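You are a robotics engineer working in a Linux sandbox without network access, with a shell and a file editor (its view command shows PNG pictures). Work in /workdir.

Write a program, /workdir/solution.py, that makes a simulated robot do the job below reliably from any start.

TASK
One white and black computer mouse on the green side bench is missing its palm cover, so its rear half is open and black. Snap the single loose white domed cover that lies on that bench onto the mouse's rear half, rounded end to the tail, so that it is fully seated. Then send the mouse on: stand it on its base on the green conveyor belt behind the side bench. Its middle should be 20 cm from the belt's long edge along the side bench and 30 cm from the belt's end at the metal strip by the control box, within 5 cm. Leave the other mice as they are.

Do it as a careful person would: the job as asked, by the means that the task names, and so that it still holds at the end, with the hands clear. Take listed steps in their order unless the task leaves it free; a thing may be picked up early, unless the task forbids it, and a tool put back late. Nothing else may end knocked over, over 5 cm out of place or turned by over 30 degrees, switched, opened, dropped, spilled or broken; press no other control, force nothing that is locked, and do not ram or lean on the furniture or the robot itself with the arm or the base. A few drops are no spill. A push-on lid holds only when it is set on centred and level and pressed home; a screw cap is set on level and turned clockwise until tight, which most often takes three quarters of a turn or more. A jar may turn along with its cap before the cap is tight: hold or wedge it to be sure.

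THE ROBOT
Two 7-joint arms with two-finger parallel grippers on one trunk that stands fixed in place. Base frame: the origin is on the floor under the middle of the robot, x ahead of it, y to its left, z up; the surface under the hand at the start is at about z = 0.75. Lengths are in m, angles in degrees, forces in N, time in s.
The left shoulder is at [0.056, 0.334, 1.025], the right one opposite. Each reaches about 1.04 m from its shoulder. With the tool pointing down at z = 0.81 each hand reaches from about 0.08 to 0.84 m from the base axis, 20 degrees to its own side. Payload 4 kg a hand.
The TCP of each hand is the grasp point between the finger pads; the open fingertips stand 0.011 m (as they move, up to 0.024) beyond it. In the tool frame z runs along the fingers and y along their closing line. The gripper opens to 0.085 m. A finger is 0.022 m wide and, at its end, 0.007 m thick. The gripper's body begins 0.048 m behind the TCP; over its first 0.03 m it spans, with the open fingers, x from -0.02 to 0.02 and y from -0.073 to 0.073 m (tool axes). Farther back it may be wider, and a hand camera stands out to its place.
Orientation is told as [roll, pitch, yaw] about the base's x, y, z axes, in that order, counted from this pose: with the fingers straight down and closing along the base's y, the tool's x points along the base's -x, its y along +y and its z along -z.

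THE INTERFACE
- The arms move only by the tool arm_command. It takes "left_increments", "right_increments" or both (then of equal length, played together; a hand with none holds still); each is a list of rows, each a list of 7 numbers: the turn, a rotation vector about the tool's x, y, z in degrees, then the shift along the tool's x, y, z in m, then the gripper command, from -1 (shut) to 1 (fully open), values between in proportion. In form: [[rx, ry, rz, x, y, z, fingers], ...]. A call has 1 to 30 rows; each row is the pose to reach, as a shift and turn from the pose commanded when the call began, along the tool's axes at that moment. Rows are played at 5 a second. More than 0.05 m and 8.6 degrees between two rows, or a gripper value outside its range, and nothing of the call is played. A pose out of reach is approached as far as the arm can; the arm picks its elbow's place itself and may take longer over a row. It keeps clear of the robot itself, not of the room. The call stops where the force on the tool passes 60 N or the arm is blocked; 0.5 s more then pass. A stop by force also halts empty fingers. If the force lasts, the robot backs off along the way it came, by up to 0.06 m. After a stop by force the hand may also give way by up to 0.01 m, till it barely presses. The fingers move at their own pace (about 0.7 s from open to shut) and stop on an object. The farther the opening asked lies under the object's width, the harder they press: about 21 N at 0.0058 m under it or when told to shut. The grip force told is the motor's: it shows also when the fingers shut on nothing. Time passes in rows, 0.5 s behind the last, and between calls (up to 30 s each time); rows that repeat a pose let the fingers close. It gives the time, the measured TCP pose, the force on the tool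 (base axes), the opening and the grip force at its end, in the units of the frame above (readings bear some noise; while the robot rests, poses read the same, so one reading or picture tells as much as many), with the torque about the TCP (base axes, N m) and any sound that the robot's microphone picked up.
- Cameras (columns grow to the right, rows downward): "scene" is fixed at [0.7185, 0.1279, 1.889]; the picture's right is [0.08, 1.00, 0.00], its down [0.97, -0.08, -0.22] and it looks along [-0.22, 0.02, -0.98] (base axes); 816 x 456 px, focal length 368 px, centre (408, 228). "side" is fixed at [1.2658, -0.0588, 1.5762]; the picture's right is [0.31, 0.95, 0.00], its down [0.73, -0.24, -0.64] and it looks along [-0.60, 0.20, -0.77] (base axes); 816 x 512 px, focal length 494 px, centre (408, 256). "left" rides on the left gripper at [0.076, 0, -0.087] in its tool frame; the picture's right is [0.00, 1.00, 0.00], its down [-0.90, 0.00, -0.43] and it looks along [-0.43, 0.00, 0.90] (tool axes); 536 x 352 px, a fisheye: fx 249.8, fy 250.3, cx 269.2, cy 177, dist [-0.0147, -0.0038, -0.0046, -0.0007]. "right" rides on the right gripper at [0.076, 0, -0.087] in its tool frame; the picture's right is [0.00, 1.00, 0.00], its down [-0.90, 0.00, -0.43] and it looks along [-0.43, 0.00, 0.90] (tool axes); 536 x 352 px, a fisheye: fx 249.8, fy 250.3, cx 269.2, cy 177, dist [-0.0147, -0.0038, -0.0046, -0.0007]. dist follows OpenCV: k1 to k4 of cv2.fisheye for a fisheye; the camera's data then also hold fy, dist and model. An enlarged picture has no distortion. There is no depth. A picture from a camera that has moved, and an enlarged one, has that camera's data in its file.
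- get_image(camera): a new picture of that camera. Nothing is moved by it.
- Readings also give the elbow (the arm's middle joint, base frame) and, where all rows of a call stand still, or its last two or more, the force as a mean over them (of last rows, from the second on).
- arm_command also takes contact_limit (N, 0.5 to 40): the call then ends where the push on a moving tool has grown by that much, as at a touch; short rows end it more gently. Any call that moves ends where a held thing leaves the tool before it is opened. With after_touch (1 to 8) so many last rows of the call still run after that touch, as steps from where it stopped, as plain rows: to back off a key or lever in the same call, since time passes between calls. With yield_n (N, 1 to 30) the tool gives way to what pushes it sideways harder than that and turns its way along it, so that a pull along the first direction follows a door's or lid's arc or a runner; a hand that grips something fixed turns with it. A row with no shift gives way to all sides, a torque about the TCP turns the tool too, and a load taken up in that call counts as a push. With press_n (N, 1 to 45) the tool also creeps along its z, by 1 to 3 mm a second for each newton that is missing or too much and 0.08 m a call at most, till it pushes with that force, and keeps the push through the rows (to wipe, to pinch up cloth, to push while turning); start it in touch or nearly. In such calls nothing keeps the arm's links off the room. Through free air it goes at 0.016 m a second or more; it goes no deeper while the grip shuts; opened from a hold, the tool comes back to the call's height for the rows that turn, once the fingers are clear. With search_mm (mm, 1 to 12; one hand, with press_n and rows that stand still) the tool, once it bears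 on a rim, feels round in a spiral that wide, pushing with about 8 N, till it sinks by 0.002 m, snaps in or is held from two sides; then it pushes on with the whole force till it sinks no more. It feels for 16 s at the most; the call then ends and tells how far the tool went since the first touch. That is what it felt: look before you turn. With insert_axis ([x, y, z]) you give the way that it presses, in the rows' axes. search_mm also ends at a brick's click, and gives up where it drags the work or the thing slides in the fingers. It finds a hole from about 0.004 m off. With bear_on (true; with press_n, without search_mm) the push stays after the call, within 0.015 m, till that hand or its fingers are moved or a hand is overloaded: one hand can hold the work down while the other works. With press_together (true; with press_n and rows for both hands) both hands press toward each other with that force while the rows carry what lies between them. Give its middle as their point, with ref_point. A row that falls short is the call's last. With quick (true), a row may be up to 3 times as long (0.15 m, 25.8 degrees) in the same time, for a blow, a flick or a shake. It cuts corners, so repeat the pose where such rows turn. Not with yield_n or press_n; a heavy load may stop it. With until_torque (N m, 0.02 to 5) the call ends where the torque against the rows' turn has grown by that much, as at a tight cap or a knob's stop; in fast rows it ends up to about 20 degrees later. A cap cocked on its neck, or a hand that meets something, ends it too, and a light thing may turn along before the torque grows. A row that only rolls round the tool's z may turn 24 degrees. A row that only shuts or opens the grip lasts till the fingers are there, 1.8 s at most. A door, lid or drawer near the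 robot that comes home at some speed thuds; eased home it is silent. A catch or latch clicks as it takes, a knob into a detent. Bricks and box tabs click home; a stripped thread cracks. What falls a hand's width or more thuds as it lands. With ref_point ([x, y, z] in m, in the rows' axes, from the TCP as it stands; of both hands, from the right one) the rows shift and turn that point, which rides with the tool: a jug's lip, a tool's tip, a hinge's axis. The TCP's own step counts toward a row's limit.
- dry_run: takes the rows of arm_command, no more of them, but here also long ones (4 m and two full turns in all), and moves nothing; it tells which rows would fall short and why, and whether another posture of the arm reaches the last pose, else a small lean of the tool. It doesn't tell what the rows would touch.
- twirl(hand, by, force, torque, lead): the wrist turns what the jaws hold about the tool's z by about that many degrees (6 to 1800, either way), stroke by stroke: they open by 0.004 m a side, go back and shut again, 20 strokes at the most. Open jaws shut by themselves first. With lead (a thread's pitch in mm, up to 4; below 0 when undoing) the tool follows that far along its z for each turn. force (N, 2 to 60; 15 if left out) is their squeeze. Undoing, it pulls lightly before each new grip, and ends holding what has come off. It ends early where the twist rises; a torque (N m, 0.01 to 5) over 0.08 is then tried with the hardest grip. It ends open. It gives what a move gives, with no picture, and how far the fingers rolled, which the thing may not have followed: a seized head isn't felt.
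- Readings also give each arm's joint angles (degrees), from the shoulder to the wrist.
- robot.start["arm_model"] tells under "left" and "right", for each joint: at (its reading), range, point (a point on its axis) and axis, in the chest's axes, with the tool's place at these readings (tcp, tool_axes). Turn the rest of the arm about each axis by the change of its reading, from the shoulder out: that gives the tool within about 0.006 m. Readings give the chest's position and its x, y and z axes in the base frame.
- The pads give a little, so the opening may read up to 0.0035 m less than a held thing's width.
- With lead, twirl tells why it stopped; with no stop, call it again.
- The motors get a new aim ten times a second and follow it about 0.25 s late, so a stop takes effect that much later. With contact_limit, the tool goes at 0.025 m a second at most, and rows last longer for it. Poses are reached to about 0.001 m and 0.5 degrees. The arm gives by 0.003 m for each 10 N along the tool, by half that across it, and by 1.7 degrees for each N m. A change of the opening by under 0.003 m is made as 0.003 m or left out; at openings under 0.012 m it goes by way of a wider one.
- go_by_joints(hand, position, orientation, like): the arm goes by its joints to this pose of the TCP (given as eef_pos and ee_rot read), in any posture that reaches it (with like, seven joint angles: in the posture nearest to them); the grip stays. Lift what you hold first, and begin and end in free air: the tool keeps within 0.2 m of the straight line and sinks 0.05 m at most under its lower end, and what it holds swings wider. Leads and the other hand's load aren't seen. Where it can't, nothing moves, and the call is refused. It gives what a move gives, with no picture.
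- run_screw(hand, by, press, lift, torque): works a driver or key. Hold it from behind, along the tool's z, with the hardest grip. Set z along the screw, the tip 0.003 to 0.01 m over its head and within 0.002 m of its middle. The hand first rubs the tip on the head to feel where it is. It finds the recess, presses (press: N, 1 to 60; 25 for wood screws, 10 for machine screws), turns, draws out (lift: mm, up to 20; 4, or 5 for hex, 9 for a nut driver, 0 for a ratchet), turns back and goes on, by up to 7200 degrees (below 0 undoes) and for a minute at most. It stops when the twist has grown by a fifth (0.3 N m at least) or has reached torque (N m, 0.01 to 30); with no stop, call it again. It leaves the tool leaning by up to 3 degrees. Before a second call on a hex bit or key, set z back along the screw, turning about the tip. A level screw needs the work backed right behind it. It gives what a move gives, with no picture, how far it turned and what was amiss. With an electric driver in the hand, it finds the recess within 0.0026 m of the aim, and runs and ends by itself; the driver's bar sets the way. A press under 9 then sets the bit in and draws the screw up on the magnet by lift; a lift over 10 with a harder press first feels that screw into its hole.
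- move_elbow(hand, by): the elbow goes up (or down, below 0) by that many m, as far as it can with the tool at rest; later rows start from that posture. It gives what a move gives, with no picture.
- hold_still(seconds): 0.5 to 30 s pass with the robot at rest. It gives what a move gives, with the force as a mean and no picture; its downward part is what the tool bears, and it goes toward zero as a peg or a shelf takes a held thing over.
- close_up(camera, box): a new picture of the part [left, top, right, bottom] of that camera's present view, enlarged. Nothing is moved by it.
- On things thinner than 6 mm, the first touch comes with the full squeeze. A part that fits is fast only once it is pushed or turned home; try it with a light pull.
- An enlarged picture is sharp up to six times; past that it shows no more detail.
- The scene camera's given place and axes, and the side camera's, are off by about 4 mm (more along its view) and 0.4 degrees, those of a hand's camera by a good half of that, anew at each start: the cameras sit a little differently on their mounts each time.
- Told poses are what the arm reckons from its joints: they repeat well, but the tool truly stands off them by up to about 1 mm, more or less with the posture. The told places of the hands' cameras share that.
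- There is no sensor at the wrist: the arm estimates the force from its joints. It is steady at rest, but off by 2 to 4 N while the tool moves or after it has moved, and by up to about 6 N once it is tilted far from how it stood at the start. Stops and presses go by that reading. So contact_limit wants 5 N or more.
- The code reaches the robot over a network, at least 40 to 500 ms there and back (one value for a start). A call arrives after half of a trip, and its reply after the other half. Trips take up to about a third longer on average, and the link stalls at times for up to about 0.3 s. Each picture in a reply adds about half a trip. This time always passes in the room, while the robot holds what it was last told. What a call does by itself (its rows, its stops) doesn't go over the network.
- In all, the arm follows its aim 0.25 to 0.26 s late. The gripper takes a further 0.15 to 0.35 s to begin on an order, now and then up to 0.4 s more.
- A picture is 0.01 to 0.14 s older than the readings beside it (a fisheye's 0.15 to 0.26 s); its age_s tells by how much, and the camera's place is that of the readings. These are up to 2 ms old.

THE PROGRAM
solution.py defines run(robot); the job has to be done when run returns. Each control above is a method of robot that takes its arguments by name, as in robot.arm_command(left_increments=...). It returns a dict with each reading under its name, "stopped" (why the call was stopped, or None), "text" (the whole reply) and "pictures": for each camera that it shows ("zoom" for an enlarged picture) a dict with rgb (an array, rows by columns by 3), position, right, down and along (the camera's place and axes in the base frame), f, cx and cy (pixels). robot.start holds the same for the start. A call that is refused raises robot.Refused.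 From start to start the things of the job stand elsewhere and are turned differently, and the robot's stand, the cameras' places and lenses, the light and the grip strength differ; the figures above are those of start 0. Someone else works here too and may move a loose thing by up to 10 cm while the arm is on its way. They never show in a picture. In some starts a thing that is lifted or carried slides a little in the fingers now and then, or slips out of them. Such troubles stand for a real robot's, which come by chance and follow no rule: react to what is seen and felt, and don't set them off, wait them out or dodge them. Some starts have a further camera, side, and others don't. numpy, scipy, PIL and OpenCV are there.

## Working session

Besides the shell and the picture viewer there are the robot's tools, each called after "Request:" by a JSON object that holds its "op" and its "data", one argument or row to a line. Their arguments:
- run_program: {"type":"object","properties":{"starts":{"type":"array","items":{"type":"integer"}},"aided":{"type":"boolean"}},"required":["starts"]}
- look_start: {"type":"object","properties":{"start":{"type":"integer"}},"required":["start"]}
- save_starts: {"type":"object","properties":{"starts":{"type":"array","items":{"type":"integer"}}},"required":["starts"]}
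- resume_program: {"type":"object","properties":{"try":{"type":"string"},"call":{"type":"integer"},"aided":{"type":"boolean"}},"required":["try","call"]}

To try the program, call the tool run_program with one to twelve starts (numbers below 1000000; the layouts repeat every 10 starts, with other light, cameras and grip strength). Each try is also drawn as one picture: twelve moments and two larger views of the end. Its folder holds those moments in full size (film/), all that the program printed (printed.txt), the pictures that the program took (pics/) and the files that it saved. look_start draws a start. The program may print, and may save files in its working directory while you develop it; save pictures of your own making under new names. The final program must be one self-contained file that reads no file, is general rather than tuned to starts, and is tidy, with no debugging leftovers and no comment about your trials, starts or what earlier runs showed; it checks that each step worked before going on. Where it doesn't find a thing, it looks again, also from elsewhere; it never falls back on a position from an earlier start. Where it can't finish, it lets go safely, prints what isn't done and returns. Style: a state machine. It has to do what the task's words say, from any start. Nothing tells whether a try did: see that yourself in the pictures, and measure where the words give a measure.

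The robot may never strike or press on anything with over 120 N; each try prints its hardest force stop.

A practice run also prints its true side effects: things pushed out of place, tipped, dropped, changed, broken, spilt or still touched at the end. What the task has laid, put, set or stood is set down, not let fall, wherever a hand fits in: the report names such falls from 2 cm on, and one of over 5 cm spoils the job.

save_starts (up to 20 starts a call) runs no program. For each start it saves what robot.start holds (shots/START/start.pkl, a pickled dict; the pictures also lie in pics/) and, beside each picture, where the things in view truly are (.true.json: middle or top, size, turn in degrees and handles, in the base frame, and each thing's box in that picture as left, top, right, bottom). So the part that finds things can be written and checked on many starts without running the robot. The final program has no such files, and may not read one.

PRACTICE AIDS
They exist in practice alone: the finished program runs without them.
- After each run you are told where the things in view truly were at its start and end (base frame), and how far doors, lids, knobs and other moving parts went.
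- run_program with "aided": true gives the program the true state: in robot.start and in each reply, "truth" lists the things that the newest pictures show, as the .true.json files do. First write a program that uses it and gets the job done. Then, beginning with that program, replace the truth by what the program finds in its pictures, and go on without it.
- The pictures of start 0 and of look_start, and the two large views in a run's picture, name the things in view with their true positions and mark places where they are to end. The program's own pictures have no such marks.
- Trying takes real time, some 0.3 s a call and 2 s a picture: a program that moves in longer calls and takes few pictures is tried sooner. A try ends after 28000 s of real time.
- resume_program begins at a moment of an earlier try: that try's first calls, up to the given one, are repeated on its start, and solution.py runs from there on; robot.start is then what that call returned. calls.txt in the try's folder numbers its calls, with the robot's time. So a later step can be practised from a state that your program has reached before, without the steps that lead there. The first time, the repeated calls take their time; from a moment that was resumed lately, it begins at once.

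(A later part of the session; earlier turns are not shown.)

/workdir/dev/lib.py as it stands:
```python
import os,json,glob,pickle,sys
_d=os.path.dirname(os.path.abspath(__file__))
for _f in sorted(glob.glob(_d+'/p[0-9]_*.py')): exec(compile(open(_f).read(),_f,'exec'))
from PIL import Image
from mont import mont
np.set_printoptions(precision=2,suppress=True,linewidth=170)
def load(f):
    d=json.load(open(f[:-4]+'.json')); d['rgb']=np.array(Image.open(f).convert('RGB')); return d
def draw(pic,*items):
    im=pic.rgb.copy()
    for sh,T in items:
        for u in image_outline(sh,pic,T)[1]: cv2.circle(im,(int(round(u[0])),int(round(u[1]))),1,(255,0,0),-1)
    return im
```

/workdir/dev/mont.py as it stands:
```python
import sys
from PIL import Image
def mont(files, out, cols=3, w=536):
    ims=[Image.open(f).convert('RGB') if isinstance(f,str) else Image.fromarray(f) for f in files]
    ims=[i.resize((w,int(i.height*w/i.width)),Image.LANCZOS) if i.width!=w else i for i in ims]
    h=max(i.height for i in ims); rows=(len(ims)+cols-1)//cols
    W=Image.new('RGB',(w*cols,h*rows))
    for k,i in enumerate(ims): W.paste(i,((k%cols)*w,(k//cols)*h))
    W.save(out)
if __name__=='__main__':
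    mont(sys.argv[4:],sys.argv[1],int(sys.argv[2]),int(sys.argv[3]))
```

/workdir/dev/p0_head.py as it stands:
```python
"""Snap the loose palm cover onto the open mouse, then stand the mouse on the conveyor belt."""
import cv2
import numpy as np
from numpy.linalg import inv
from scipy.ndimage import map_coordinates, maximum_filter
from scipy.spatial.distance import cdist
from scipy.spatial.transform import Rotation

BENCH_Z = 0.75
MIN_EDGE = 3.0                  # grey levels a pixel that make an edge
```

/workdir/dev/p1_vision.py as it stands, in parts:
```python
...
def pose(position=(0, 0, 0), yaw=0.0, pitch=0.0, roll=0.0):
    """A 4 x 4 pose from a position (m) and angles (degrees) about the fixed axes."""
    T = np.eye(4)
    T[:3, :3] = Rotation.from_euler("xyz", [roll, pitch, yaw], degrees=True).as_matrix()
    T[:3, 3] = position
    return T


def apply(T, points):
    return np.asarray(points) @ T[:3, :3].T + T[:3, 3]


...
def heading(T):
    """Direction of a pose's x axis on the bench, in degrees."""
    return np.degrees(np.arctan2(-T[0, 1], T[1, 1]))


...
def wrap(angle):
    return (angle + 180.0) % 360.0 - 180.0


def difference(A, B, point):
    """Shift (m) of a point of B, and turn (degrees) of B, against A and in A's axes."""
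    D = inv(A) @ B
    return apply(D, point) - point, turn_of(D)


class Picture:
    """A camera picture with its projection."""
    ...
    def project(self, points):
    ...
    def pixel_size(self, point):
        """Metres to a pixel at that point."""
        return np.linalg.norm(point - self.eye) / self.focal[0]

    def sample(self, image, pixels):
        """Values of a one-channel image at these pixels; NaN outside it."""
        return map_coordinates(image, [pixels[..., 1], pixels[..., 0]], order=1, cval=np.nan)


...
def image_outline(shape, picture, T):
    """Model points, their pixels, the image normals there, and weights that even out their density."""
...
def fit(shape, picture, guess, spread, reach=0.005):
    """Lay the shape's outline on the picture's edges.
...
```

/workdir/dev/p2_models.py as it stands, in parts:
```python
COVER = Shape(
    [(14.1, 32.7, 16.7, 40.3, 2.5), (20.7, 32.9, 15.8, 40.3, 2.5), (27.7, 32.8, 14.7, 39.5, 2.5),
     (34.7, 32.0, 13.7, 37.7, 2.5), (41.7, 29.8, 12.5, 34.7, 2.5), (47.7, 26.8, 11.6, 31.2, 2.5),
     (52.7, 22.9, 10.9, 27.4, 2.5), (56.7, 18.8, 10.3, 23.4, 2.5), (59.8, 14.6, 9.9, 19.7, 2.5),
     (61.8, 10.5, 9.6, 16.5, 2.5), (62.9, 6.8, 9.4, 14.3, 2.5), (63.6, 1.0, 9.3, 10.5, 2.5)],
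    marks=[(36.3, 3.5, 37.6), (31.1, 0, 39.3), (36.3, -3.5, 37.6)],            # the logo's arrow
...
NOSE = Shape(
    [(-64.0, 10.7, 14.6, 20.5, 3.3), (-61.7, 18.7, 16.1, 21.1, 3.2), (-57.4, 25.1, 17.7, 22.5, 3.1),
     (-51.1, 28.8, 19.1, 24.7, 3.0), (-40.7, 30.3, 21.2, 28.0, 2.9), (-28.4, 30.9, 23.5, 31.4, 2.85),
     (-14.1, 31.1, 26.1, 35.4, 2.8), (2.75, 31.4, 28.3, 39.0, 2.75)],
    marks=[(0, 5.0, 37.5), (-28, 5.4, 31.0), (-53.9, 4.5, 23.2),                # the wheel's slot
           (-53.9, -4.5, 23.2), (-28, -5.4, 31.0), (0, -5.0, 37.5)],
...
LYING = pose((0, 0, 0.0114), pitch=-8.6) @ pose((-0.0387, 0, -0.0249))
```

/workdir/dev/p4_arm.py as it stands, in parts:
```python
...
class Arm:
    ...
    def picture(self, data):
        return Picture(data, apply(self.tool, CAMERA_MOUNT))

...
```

```bash
cd /workdir/dev; cat > p3_find.py <<'EOF'

# ------------------------------------------------------------------- finding

def plan_view(picture, frame, xs, ys):
    """The picture as seen from above: colours over a grid in the frame's xy plane, NaN out of view."""
    grid = np.stack(np.meshgrid(xs, ys, [0.0], indexing="ij"), axis=-1)[:, :, 0]
    pixels = picture.project(apply(frame, grid))
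    blur = 0.4 * (xs[1] - xs[0]) / picture.pixel_size(apply(frame, grid.mean(axis=(0, 1))))
    rgb = cv2.GaussianBlur(picture.rgb.astype(np.float32), (0, 0), blur)
    return np.stack([picture.sample(rgb[..., c], pixels) for c in range(3)], axis=-1)


def find_belt(picture):
    """The belt's corner at the metal strip and the side bench, x across the belt and y along it; or None.

    The strip is a long light bar with the belt beside it; the belt is a yellower green than the bench.
    """
    cell = 0.004
    xs, ys = np.arange(0.3, 1.3, cell), np.arange(-0.65, 0.75, cell)
    best, corner = 0.0, None

    def ahead(image, rows, columns):
        return np.roll(image, (-rows, -columns), axis=(0, 1))

    def mean_ahead(image, rows, columns):
        return cv2.blur(np.nan_to_num(image), (columns, rows), anchor=(0, 0), borderType=cv2.BORDER_CONSTANT)

    for yaw in np.arange(-20, 21, 2):
        frame = pose((0, 0, BELT_Z), yaw)
        red, green, blue = plan_view(picture, frame, xs, ys).transpose(2, 0, 1) + 1
        is_green = green > 1.15 * red
        blueness = (blue - red) / np.maximum(green - red, 5)
        strip = np.clip((ahead(red, 0, -3) - ahead(red, 0, 3)) / 60, 0, 1) * ahead(is_green, 0, 3)
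        seam = np.clip((ahead(blueness, -3, 0) - ahead(blueness, 3, 0)) / 0.15, -1, 1)
        seam *= ahead(is_green, -3, 0) & ahead(is_green, 3, 0)
        bar = mean_ahead(strip, 90, 1) - 0.5 * ahead(mean_ahead(strip, 20, 1), -22, 0)
        score = cv2.GaussianBlur(np.clip(bar, 0, 1) * np.clip(mean_ahead(seam, 1, 105), 0, 1), (0, 0), 2)
        i, j = np.unravel_index(np.argmax(score), score.shape)
        if score[i, j] > best:
            best, corner = score[i, j], frame @ pose((xs[i], ys[j], 0))
    find_belt.best = best
    return corner if best > 0.25 else None


def white_spots(picture, low, high):
    """Middles of the white patches of about a cover's size within a rectangle of the bench."""
    cell, rim = 0.003, 0.06
    xs, ys = (np.arange(a - rim, b + rim, cell) for a, b in zip(low, high))
    white = plan_view(picture, pose((0, 0, BENCH_Z + 0.022)), xs, ys).min(axis=2)
    white = np.nan_to_num(white, nan=30.0)
    spots = cv2.GaussianBlur(white, (0, 0), 0.016 / cell) - cv2.GaussianBlur(white, (0, 0), 0.036 / cell)
    peaks = np.argwhere((spots == maximum_filter(spots, 11)) & (spots > 10))
    places = [np.array([xs[i], ys[j]]) for i, j in sorted(peaks, key=lambda p: -spots[tuple(p)])]
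    return [p for p in places if np.all(p > low) and np.all(p < high)][:12]


def match(shape, picture, spot, rest, spread):
    """The best fit of a shape lying in the attitude rest at a white spot, whatever its heading."""
    centred = pose((*-apply(rest, shape.middle)[:2], BENCH_Z)) @ rest
    shifts = np.array([(x, y, 0) for x in np.arange(-3, 4) for y in np.arange(-3, 4)]) * 0.003
    middle = np.r_[spot, BENCH_Z + 0.022]
    image_shifts = picture.project(middle + shifts) - picture.project(middle)
    side = max(0.0025 / picture.pixel_size(middle), 1.5)
    guesses = []
    for yaw in range(0, 360, 12):
        guess = pose((*spot, 0), yaw) @ centred
        _, pixels, normals, weights = image_outline(shape, picture, guess)
        inner, outer = (picture.sample(picture.white, pixels + way * side * normals + image_shifts[:, None])
                        for way in (-1, 1))
        contrast = np.nan_to_num(np.clip(2 * (inner - outer) / (inner + 20), -1, 1)) @ weights / weights.sum()
        guesses.append((contrast.max(), pose(shifts[contrast.argmax()]) @ guess))
    guesses.sort(key=lambda g: -g[0])
    if guesses[0][0] < 0.4:
        return None, 0.0
    return max((fit(shape, picture, guess, spread) for _, guess in guesses[:3]), key=lambda f: f[1])


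def colours(picture, T, points_mm):
    """Colours at points of a thing, one row each."""
    pixels = picture.project(apply(T, np.array(points_mm) / 1000))
    return np.stack([picture.sample(picture.rgb[..., c].astype(np.float32), pixels) for c in range(3)], axis=1)


def rear_brightness(picture, mouse):
    """How light the mouse's rear half is against its buttons: near 0 when open, near 1 with a cover on."""
    rear = colours(picture, mouse, [(x, y, 33 - 0.3 * (x - 22)) for x in (24, 32, 40) for y in (-16, -5, 5, 16)])
    front = colours(picture, mouse, [(x, y, 34 + 0.25 * x) for x in (-35, -22, -8) for y in (-18, 18)])
    return np.median(rear.min(axis=1)) / np.median(front.min(axis=1))


def has_yellow_keys(picture, mouse):
    red, green, blue = colours(picture, mouse, [(x, 0, 38.5 + 0.2 * x) for x in (-6, -10, -14)]).T
    return bool(np.max((np.minimum(red, green) - blue) / (green + 20)) > 0.15)


def find_things(picture, low, high):
    """Poses of the mice and of the loose covers within a rectangle of the bench."""
    mice, covers = [], []
    for spot in white_spots(picture, low, high):
        mouse, score = match(NOSE, picture, spot, np.eye(4), ON_BENCH)
        if score > MIN_FIT and has_yellow_keys(picture, mouse):
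            mice.append(mouse); find_things.log.append(('m', mouse, score))
            continue
        cover, score = match(COVER, picture, spot, LYING, ON_BENCH)
        if score > MIN_FIT:
            covers.append(cover); find_things.log.append(('c', cover, score))
    loose = [c for c in covers if all(np.linalg.norm(difference(m, c, COVER.middle)[0][:2]) > 0.03 for m in mice)]
    return mice, loose
find_things.log=[]

EOF
python3 - <<'EOF'
s=open('p0_head.py').read()
s=s.replace("MIN_EDGE","BELT_Z = 0.753\nMIN_FIT = 0.5\nON_BENCH = (10, 10, 3, 0.3, 0.3, 15)\nMIN_EDGE")
open('p0_head.py','w').write(s)
EOF
cat > t_find.py <<'EOF'
from lib import *
import time
from multiprocessing import Pool
def truth(i):
    T={}
    for j in range(i%10,40,10):
        for f in glob.glob(f'../shots/{j}/pics/*.true.json'):
            for o in json.load(open(f))['things']:
                p=o.get('centre',o.get('top'))
                if o['name']=='conveyor belt' or p[0]<0.6: T[o['name']]=(np.array(p),o.get('yaw'))
    return T
def one(i):
    s=pickle.load(open(f'../shots/{i}/start.pkl','rb')); T=truth(i); out=f'{i:2d}'
    for c in ('scene','side','left','right'):
        if c not in s['pictures']: continue
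        pic=Picture(s['pictures'][c]); t0=time.time()
        out+=f' |{c[:2]} '
        if c in('scene','side'):
            b=find_belt(pic)
            out+= 'B%.2f '%find_belt.best+('--- ' if b is None else '%3.0f,%3.0f '%tuple((apply(b,[.2,.3,0])-T['conveyor belt'][0]+[.05,.1,0])[:2]*1e3))
        find_things.log.clear(); mice,cov=find_things(pic,(0.3,-0.35),(0.72,0.35))
        for k,P,sc in find_things.log:
            if k=='m':
                rb=rear_brightness(pic,P)
                if not rb<0.5: continue
                e=np.linalg.norm(P[:2,3]-T['finished mouse'][0][:2])*1e3; a=wrap(heading(P)-90-T['finished mouse'][1])
            else:
                if not any(P is q for q in cov): continue
                e=np.linalg.norm(apply(P,COVER.middle)[:2]-T['white palm cover'][0][:2])*1e3; a=wrap(heading(P))
            out+=(f'{k}{sc*100:.0f} ' if e<12 and abs(a)<12 else f'{k.upper()}{sc*100:.0f}!({e:.0f},{a:.0f}) ')
    return out
if __name__=='__main__':
    t=time.time()
    with Pool(2) as p: print('\n'.join(p.map(one,range(40))))
    print(time.time()-t)
EOF
OMP_NUM_THREADS=1 python3 t_find.py 2>&1 | grep -v -i warn
```

```text
 0 |sc B0.71   4,  8 c96 m85 C56!(350,133) C54!(297,-94) C58!(219,-91) C70!(192,167)  |si B0.70   8, -4 c93 m92 m59 C58!(235,-90) C54!(355,45)  |le c87 m84 C50!(272,-63)  |ri c92 m81 C56!(370,148) 
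 1 |sc B0.71  -4, -8 C57!(18,102) M89!(13,1) C65!(228,-89) C52!(219,112) C61!(429,106) C57!(381,87)  |si B0.66   8, 12 c99 m84 m62 C59!(319,51) C60!(418,108)  |le c98 C53!(199,-94) C63!(350,132) m88 C54!(401,68) C51!(441,47)  |ri c87 m80 
 2 |sc B0.58  16,  6 C98!(12,-0) M83!(12,1) C67!(229,-92) C52!(325,27) C58!(357,120) C53!(172,-156) C62!(250,138) C67!(85,-0)  |si B0.64   4, 10 c97 m82 C53!(224,-94) C50!(451,105) C56!(315,-19) C59!(428,110) C58!(403,70) C51!(300,104)  |le c91 m89 C51!(406,68)  |ri c93 C57!(224,-90) m84 
 3 |sc B0.71   8,-14 C96!(14,0) C51!(370,130) m87 C55!(299,-73) C62!(236,-90) C53!(440,103) C56!(302,170)  |si B0.70   8, -2 c87 m86 C63!(317,-15) C53!(352,120) C53!(217,-96)  |le c93 m91 C59!(394,70)  |ri c93 m88 
 4 |sc B0.73   0,  8 c93 m79 C57!(293,-26) C64!(210,-93)  |si B0.74   0,  0 c95 m90  |le c90 m90  |ri c91 m88 C50!(234,-90) C58!(376,148) 
 5 |sc B0.67  10, -2 c94 m83 C63!(227,-91) C66!(450,98) C60!(277,127) C53!(386,91) C56!(113,123)  |si B0.69   2, -2 c95 M60!(13,-1) m98 C60!(230,-90) C53!(227,81) C59!(400,70)  |le c88 m85 M65!(222,-161) C53!(401,69)  |ri c88 C51!(226,-91) m84 C54!(397,94) 
 6 |sc B0.58  -6,  0 c93 m81 C53!(220,-89) C50!(281,46) C51!(247,-144) C51!(444,106) C55!(361,154) C58!(192,-43)  |si B0.70  10,  0 c96 m85 C51!(381,87)  |le c90 m84 C56!(393,72) C63!(199,-180)  |ri c95 m83 C51!(230,-90) 
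 7 |sc B0.68   8,-10 c95 m88 C76!(238,-90) C55!(296,41) C67!(403,-0) C51!(173,165) C62!(441,98) C77!(110,106)  |si B0.76   8,  2 c94 m88 C55!(352,116) C67!(321,-15) C54!(436,106) C51!(381,81)  |le c93 m94 C54!(403,68)  |ri c89 m92 C57!(226,-90) 
 8 |sc B0.72   4, -6 c97 m88 C52!(243,95) C64!(311,-26) C62!(227,-91) C55!(440,95)  |si B0.70   4,  2 c99 m85 C64!(225,-94) C53!(361,144) C51!(450,104) C61!(326,-60) C74!(391,80)  |le c90 C51!(409,84)  |ri c91 C56!(231,-90) m90 C51!(291,141) C51!(299,-53) 
 9 |sc B0.53   0, -6 c91 m94 C54!(229,-89) C52!(277,9) C55!(375,62) C53!(410,59) C58!(452,59)  |si B0.68   4,  2 c96 m94 C57!(227,-95) C55!(319,-21) C50!(390,81)  |le c91 m87 C52!(448,106)  |ri c90 m88 C54!(227,-92) 
10 |sc B0.72   0, -8 c92 m80 C59!(360,176) C62!(225,-91)  |si B0.68   4,  4 c97 m94 C62!(231,-94)  |le c90 m85  |ri c89 m86 
11 |sc B0.73   0,-12 C94!(15,-0) M85!(14,2) C63!(231,-91) C52!(292,-71) C61!(436,103) C55!(213,-177) C50!(394,32)  |si B0.73   4,  4 c95 m86 C51!(343,111) C51!(318,28) C53!(267,-76) C52!(424,111) C54!(66,2)  |le c91 m90  |ri c87 m86 C52!(229,-90) 
12 |sc B0.61   8, -2 c96 m90 C58!(356,-175) C62!(228,-91) C65!(442,106) C63!(412,90)  |si B0.61   4,-10 c94 m71 C56!(240,-88) C53!(436,106) C50!(387,72)  |le c90 m88 C66!(399,69)  |ri c94 m57 
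13 |sc B0.67   4,-10 C97!(12,0) m88 C55!(363,177) C58!(231,-91) C59!(437,103) C50!(384,65) C55!(248,172)  |si B0.56   8,  6 c94 m87 C51!(354,98) C54!(452,87) C52!(396,73)  |le c95 m90 C57!(386,85)  |ri c97 m83 C53!(219,90) 
14 |sc B0.72   0,  4 c97 C54!(279,-74) m91 C52!(332,167) C64!(221,-91)  |si B0.70   4,  0 c98 m88 C63!(226,-94) C51!(317,-21)  |le c86 m85  |ri c98 m81 C57!(370,145) 
15 |sc B0.70  14,  6 c93 m83 C62!(227,-91) C56!(450,152) C50!(175,101)  |si B0.69   6,  2 c94 m82 C51!(318,-17) C52!(451,84) C53!(390,75) C62!(369,109)  |le c90 m84 C55!(388,82)  |ri c92 m84 C55!(226,-90) 
16 |sc B0.64   6, -4 c97 m86 C65!(229,-90) C62!(448,99) C72!(403,19) C51!(171,-179) C57!(236,180) C60!(148,-2)  |si B0.51  10,  4 c96 m83 C52!(444,106) C58!(422,111) C52!(349,98) C54!(399,69)  |le c95 m87 C56!(293,62) C56!(197,-180) C62!(406,68)  |ri c90 m88 
17 |sc B0.75   4,-10 c93 m92 C59!(366,178) C60!(322,-20) C68!(227,-92)  |si B0.64  -4,  2 c95 m93  |le c88 C61!(350,132) m87 C54!(399,69)  |ri c95 m93 C56!(225,-91) 
18 |sc B0.66   8, -2 c91 m81 C52!(439,103) C69!(231,-91) C53!(291,33) C60!(384,100) C52!(180,145)  |si B0.57   8,  2 c98 m90 C58!(174,86) C52!(450,106) C64!(416,102) C51!(388,82)  |le c90 m68 C51!(391,78) C57!(412,99)  |ri c92 m91 C55!(226,-91) 
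19 |sc B0.70  12, -2 c95 m87 C58!(452,98) C61!(235,-91)  |si B0.73   4,  2 c95 m80 C51!(224,-93) C56!(383,83) C50!(191,-54)  |le c86 m87 C54!(155,-78) C55!(451,177)  |ri c95 C54!(228,-91) m92 
20 |sc B0.75   0,  4 c98 m89 C56!(352,-117) C57!(218,-91)  |si B0.63  -4, -4 c91 C64!(227,-96) m81 C61!(332,69)  |le c95 m82  |ri c92 C51!(228,-91) m84 C54!(366,146) C51!(309,28) 
21 |sc B0.73   0,-12 C96!(16,-0) M82!(14,-0) C65!(231,-91) C50!(436,104) C62!(393,88)  |si B0.56   0,  8 c96 m93 m59 C58!(347,97)  |le c94 m90  |ri c90 m89 C55!(225,-91) C53!(466,-158) 
22 |sc B0.61  -4,  6 c95 C55!(350,-117) m89 C62!(452,103) C67!(218,-90) C58!(411,87)  |si B0.58   8, -6 c94 m94 C59!(229,-92) C59!(443,105) C56!(396,68)  |le c93 m86 m87 C54!(406,68)  |ri c100 m86 C56!(372,146) C62!(413,-46) 
23 |sc B0.64   8, -2 c94 m85 C51!(260,-158) C63!(448,103) C62!(233,-91)  |si B0.73   4,  2 c96 m86 C54!(309,74) C68!(424,109) C59!(395,72) C54!(221,-95)  |le c89 C50!(212,-88) m63  |ri c91 m88 C57!(340,111) 
24 |sc B0.74   0,  0 c92 C65!(221,-92) C57!(304,-31) C66!(189,145) C53!(268,-91)  |si B0.78   8,  4 m97 C59!(224,-94) C59!(316,-19) c80  |le c91 m90  |ri c87 m88 C55!(226,-90) 
25 |sc B0.67   2,-10 C96!(15,0) M85!(12,1) C55!(287,-74) C64!(224,-94) C54!(440,97) C52!(235,179)  |si B0.63   6,  2 c94 m81 m63 C50!(415,113)  |le c92 M70!(213,-162) m92 C55!(431,110) C56!(210,-179) C52!(189,-179)  |ri c95 m78 C52!(283,73) C52!(277,-173) 
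26 |sc B0.62  14,  0 c97 m85 C59!(231,-91) C52!(399,2) C56!(202,-177) C50!(148,180)  |si B0.68  -6, -4 c91 m93 C62!(230,-92)  |le c83 m88 C59!(252,-179) C50!(398,70) C51!(176,180) C51!(438,44)  |ri c99 m74 C51!(388,92) 
27 |sc B0.74   0, -6 c94 C59!(362,-118) C56!(280,-88) m91 m85 C61!(229,-91) C55!(438,104)  |si B0.70   8, -2 c94 m85 C54!(230,90) C55!(375,177)  |le c89 C53!(289,-84)  |ri c87 m78 C57!(371,145) C50!(306,-156) C60!(253,179) 
28 |sc B0.74   0, -2 c94 C64!(355,-116) m77 C58!(221,-91) C60!(445,104)  |si B0.73  16,  2 C96!(14,1) M86!(14,1) C56!(234,-94) C52!(162,-65) C57!(388,80)  |le c91 C52!(365,102)  |ri c91 C54!(365,164) C56!(228,-92) m90 
29 |sc B0.73   8,  2 c94 C55!(359,47) C58!(312,-30) m91 C61!(230,-91) C60!(449,104) C54!(286,-90)  |si B0.63   4,  2 c99 m78 C58!(423,111)  |le c91 m90 C52!(391,79)  |ri c94 m81 m52 
30 |sc B0.70   4,  4 c86 m80 C66!(224,-92) C55!(376,126) C59!(360,-114) C63!(317,-5) C50!(284,37) C51!(226,-177)  |si B0.79   8,  4 c97 m89 C50!(352,115) C62!(321,-12)  |le c92 m82  |ri c88 m82 
31 |sc B0.76   8, -8 c94 m90 C63!(227,-92) C57!(441,106) C58!(342,169) C65!(389,71) C59!(488,12)  |si B0.61   4,  4 c97 m95 M64!(14,0) C55!(223,-94) C50!(451,104)  |le c86 m61  |ri c98 m89 C55!(226,-91) C54!(468,-162) 
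32 |sc B0.52  -8,  2 c93 m98 C71!(212,-89) C59!(273,-3) C52!(277,44) C57!(450,99)  |si B0.55   0,  2 c95 m80  |le c84 C68!(175,122) C61!(398,72) C55!(165,-4)  |ri c99 m85 C51!(227,-90) 
33 |sc B0.63  -8, 10 C93!(12,-0) M89!(12,0) C56!(344,177) C51!(264,-87) C63!(211,-91)  |si B0.56   4, -6 c98 m84 C66!(391,74)  |le c92 m88 C61!(360,125) C52!(402,88)  |ri c92 m83 C58!(370,147) 
34 |sc B0.74   0, -4 c97 m93 C57!(357,179) C64!(305,-28) C60!(223,-91)  |si B0.70   8,  0 c95 m86  |le c85 m90  |ri c85 m93 C52!(220,125) 
35 |sc B0.63 -10, -6 C92!(16,0) M84!(15,0) C58!(220,-90) C61!(431,105) C57!(185,-180)  |si B0.46  10,  2 c98 m60 C55!(390,75)  |le c81 m87 C51!(246,-67) C56!(400,68) C55!(270,180)  |ri c90 m82 
36 |sc B0.60  -6, -4 c94 m88 C69!(222,-91) C53!(281,44) C60!(440,102) C62!(400,87) C57!(179,177) C58!(438,9) C55!(237,-179)  |si B0.69  -2,  0 c92 M62!(15,-2) C55!(221,-93) C65!(432,109) C52!(393,78)  |le c87 m89 C57!(249,-179) C52!(188,-179)  |ri c99 m85 
37 |sc B0.73  16,  2 C95!(12,0) C51!(294,-73) M90!(13,-1) C52!(203,172) C59!(454,103) C61!(236,-91)  |si B0.69   8, 10 c95 m88 C57!(420,111) C50!(396,88)  |le c87 m90 C55!(289,65)  |ri c87 m87 C52!(229,-91) 
38 |sc B0.74  12,  6 c94 m91 C57!(359,178) C56!(313,63) C63!(226,-91) C55!(453,106)  |si B0.59   8,  6 c95 m86 C55!(421,112)  |le c89 m92 C58!(397,70)  |ri c92 m87 C52!(225,-90) C50!(415,-51) 
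39 |sc B0.73   8, 10 c97 m78 C64!(222,-92) C53!(399,76)  |si B0.67   8,  6 c96 m83  |le C60!(21,125) m83 C57!(389,85) C57!(401,68) C57!(409,88)  |ri c89 C52!(224,-91) m82 m59 
74.8804223537445
```

```bash
cd /workdir; ls dev runs; cat dev/p0_head.py dev/p1_vision.py dev/p2_models.py
```

```text
dev:
base.py
fitshape.py
lib.py
mont.py
p0_head.py
p1_vision.py
p2_models.py
p3_find.py
p4_arm.py
shape.pkl
shape.py
t_find.py
x1.py
x2.py
x_common.py

runs:
002_start0
003_start0
004_start0
005_start0
006_start0
007_start2
008_start2
"""Snap the loose palm cover onto the open mouse, then stand the mouse on the conveyor belt."""
import cv2
import numpy as np
from numpy.linalg import inv
from scipy.ndimage import map_coordinates, maximum_filter
from scipy.spatial.distance import cdist
from scipy.spatial.transform import Rotation

BENCH_Z = 0.75
BELT_Z = 0.753
MIN_FIT = 0.5
ON_BENCH = (10, 10, 3, 0.3, 0.3, 15)
MIN_EDGE = 3.0                  # grey levels a pixel that make an edge


# ------------------------------------------------------------------ geometry

def pose(position=(0, 0, 0), yaw=0.0, pitch=0.0, roll=0.0):
    """A 4 x 4 pose from a position (m) and angles (degrees) about the fixed axes."""
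    T = np.eye(4)
    T[:3, :3] = Rotation.from_euler("xyz", [roll, pitch, yaw], degrees=True).as_matrix()
    T[:3, 3] = position
    return T


def apply(T, points):
    return np.asarray(points) @ T[:3, :3].T + T[:3, 3]


def unit(v):
    return v / (np.linalg.norm(v, axis=-1, keepdims=True) + 1e-12)


def heading(T):
    """Direction of a pose's x axis on the bench, in degrees."""
    return np.degrees(np.arctan2(-T[0, 1], T[1, 1]))


def turn_of(T):
    return Rotation.from_matrix(T[:3, :3]).as_rotvec(degrees=True)


def wrap(angle):
    return (angle + 180.0) % 360.0 - 180.0


def difference(A, B, point):
    """Shift (m) of a point of B, and turn (degrees) of B, against A and in A's axes."""
    D = inv(A) @ B
    return apply(D, point) - point, turn_of(D)


class Picture:
    """A camera picture with its projection."""

    def __init__(self, data, position=None):
        self.rgb = data["rgb"]
        self.eye = np.asarray(data["position"] if position is None else position, float)
        self.axes = np.array([data["right"], data["down"], data["along"]], float)
        self.focal = np.array([data["f"], data.get("fy", data["f"])])
        self.centre = np.array([data["cx"], data["cy"]])
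        self.dist = data["dist"] if data.get("model") == "fisheye" else None
        self.size = np.array(self.rgb.shape[1::-1])
        self.white = cv2.GaussianBlur(self.rgb.min(axis=2).astype(np.float32), (0, 0), 1.0)

    def project(self, points):
        q = (np.asarray(points) - self.eye) @ self.axes.T
        if self.dist is None:
            return self.centre + self.focal * q[..., :2] / np.maximum(q[..., 2:], 1e-6)
        radius = np.linalg.norm(q[..., :2], axis=-1, keepdims=True) + 1e-12
        angle = np.arctan2(radius, q[..., 2:])
        bent = angle * (1 + sum(k * angle ** (2 * i + 2) for i, k in enumerate(self.dist)))
        return self.centre + self.focal * q[..., :2] * bent / radius

    def pixel_size(self, point):
        """Metres to a pixel at that point."""
        return np.linalg.norm(point - self.eye) / self.focal[0]

    def sample(self, image, pixels):
        """Values of a one-channel image at these pixels; NaN outside it."""
        return map_coordinates(image, [pixels[..., 1], pixels[..., 0]], order=1, cval=np.nan)


# -------------------------------------------------------------------- shapes
# The mouse's frame: origin under its middle, x to the tail, z up. The cover is
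# described in the same frame, as it sits when it is home.

class Shape:
    """A white domed shell with dark marks on it, as it is outlined in a picture."""

    def __init__(self, stations, marks, open_tail, blind=None):
        """stations: rows of x, half width, rim height, top height (mm), squareness."""
        stations = np.array(stations, float)
        along = np.linspace(0, len(stations) - 1, 3 * len(stations) - 2)
        x, half, rim, top, power = (np.interp(along, np.arange(len(stations)), c)[:, None] for c in stations.T)
        angle = np.linspace(0, np.pi, 31)
        radius = (np.abs(np.cos(angle)) ** power + np.abs(np.sin(angle)) ** power) ** (-1 / power)
        grid = np.stack([x + 0 * angle, half * radius * np.cos(angle),
                         rim + (top - rim) * radius * np.sin(angle)], axis=-1) / 1000
        index = np.arange(grid.size // 3).reshape(grid.shape[:2])
        du, dv = (np.gradient(grid, axis=a).reshape(-1, 3) for a in (0, 1))
        self.points = grid.reshape(-1, 3)
        self.normals = unit(np.cross(dv, du))
        self.middle = (self.points.min(axis=0) + self.points.max(axis=0)) / 2
        self.links = (np.r_[index[:-1].ravel(), index[:, :-1].ravel()], np.r_[index[1:].ravel(), index[:, 1:].ravel()])
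        borders = [(index[0], dv, -du), (index[:, 0], du, -dv), (index[:, -1], du, dv)]
        if open_tail:
            borders.append((index[-1], dv, du))
        # Each edge point: its place, its tangent, the way to its dark side, the surface's normal.
        edges = [np.stack([self.points[i], tangent[i], out[i], self.normals[i]], axis=1) for i, tangent, out in borders]
        marks = np.array(marks) / 1000
        for a, b in zip(marks, marks[1:]):
            count = max(3, int(np.linalg.norm(b - a) / 0.004))
            places = a + np.outer(np.arange(1, count + 1) / (count + 1), b - a)
            edges.append([[p, b - a, marks.mean(axis=0) - p, [0, 0, 1]] for p in places])
        self.edges = np.concatenate(edges)
        self.blind = blind

    def outline(self, eye):
        """The edge points seen from eye, with the direction to the dark side of each."""
        facing = np.sum(self.normals * unit(eye - self.points), axis=1)
        a, b = (i[facing[self.links[0]] * facing[self.links[1]] < 0] for i in self.links)
        share = (facing[a] / (facing[a] - facing[b]))[:, None]
        place, tangent, out, normal = self.edges.transpose(1, 0, 2)
        view = unit(eye - place)
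        across = unit(np.cross(tangent, view))
        across *= np.sign(np.sum(across * out, axis=1))[:, None]
        seen = np.sum(normal * view, axis=1) > 0.05
        points = np.r_[self.points[a] * (1 - share) + self.points[b] * share, place[seen]]
        outward = np.r_[self.normals[a] * (1 - share) + self.normals[b] * share, across[seen]]
        keep = ~self.blind(points) if self.blind else slice(None)
        return points[keep], outward[keep]


def image_outline(shape, picture, T):
    """Model points, their pixels, the image normals there, and weights that even out their density."""
    points, outward = shape.outline(apply(inv(T), picture.eye))
    pixels = picture.project(apply(T, points))
    normals = unit(picture.project(apply(T, points + 1e-4 * outward)) - pixels)
    weights = 1 / np.sum(cdist(points, points) < 0.0025, axis=1)
    return points, pixels, normals, weights


def nearest_edges(picture, pixels, normals, reach):
    """Distance (px) along each normal to the best light-to-dark edge; NaN where there is none."""
    steps = np.arange(-reach, reach + 0.01, 0.5)
    profile = picture.sample(picture.white, pixels[:, None] + normals[:, None] * steps[None, :, None])
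    slope = np.nan_to_num(-2 * np.gradient(profile, axis=1), nan=-1)
    best = np.clip(np.argmax(slope * np.exp(-0.5 * (steps / reach) ** 2), axis=1), 1, len(steps) - 2)
    before, peak, after = (slope[np.arange(len(pixels)), best + i] for i in (-1, 0, 1))
    fine = np.clip(0.5 * (before - after) / np.minimum(before - 2 * peak + after, -1e-6), -1, 1)
    return np.where((peak > MIN_EDGE) & (peak >= before) & (peak >= after), steps[best] + 0.5 * fine, np.nan)


def fit(shape, picture, guess, spread, reach=0.005):
    """Lay the shape's outline on the picture's edges.

    spread tells how far the guess may be off: mm along and degrees about the base's axes, turned to
    the shape's heading. Returns the pose and the share of the outline that found an edge.
    """
    frame = pose(apply(guess, shape.middle), yaw=heading(guess))
    pixel = picture.pixel_size(frame[:3, 3])
    spread = np.asarray(spread, float)

    def moved(change):
        return frame @ pose(change[:3] / 1000, *change[:2:-1]) @ inv(frame) @ guess

    change = np.zeros(6)
    for window in np.geomspace(max(reach / pixel, 3.0), 3.0, 8):
        points, pixels, normals, weights = image_outline(shape, picture, moved(change))
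        offset = nearest_edges(picture, pixels, normals, window)
        found = ~np.isnan(offset)
        if found.sum() < 12:
            return guess, 0.0
        slopes = np.stack([np.sum((picture.project(apply(moved(change + 0.01 * e), points)) - pixels) * normals, axis=1)
                           for e in np.eye(6)], axis=1)[found] / 0.01
        scale, step = window / 4, np.zeros(6)
        for _ in range(4):
            trust = weights[found] / (scale ** 2 + (offset[found] - slopes @ step) ** 2)
            step = np.linalg.solve(slopes.T * trust @ slopes + np.diag(spread ** -2),
                                   slopes.T * trust @ offset[found] - change * spread ** -2)
        change += step
    points, pixels, normals, weights = image_outline(shape, picture, moved(change))
    offset = nearest_edges(picture, pixels, normals, max(3.0, 0.0008 / pixel))
    near = np.nan_to_num(np.abs(offset), nan=np.inf) < max(1.0, 0.0004 / pixel)
    return moved(change), float(weights[near].sum() / weights.sum())


COVER = Shape(
    [(14.1, 32.7, 16.7, 40.3, 2.5), (20.7, 32.9, 15.8, 40.3, 2.5), (27.7, 32.8, 14.7, 39.5, 2.5),
     (34.7, 32.0, 13.7, 37.7, 2.5), (41.7, 29.8, 12.5, 34.7, 2.5), (47.7, 26.8, 11.6, 31.2, 2.5),
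     (52.7, 22.9, 10.9, 27.4, 2.5), (56.7, 18.8, 10.3, 23.4, 2.5), (59.8, 14.6, 9.9, 19.7, 2.5),
     (61.8, 10.5, 9.6, 16.5, 2.5), (62.9, 6.8, 9.4, 14.3, 2.5), (63.6, 1.0, 9.3, 10.5, 2.5)],
    marks=[(36.3, 3.5, 37.6), (31.1, 0, 39.3), (36.3, -3.5, 37.6)],            # the logo's arrow
    open_tail=False)
NOSE = Shape(
    [(-64.0, 10.7, 14.6, 20.5, 3.3), (-61.7, 18.7, 16.1, 21.1, 3.2), (-57.4, 25.1, 17.7, 22.5, 3.1),
     (-51.1, 28.8, 19.1, 24.7, 3.0), (-40.7, 30.3, 21.2, 28.0, 2.9), (-28.4, 30.9, 23.5, 31.4, 2.85),
     (-14.1, 31.1, 26.1, 35.4, 2.8), (2.75, 31.4, 28.3, 39.0, 2.75)],
    marks=[(0, 5.0, 37.5), (-28, 5.4, 31.0), (-53.9, 4.5, 23.2),                # the wheel's slot
           (-53.9, -4.5, 23.2), (-28, -5.4, 31.0), (0, -5.0, 37.5)],
    open_tail=True,
    blind=lambda p: (p[:, 1] < -0.026) & (p[:, 0] > -0.052) & (p[:, 0] < 0.001))  # the thumb buttons

# The cover lying on its rim, over a place on the bench.
LYING = pose((0, 0, 0.0114), pitch=-8.6) @ pose((-0.0387, 0, -0.0249))
```

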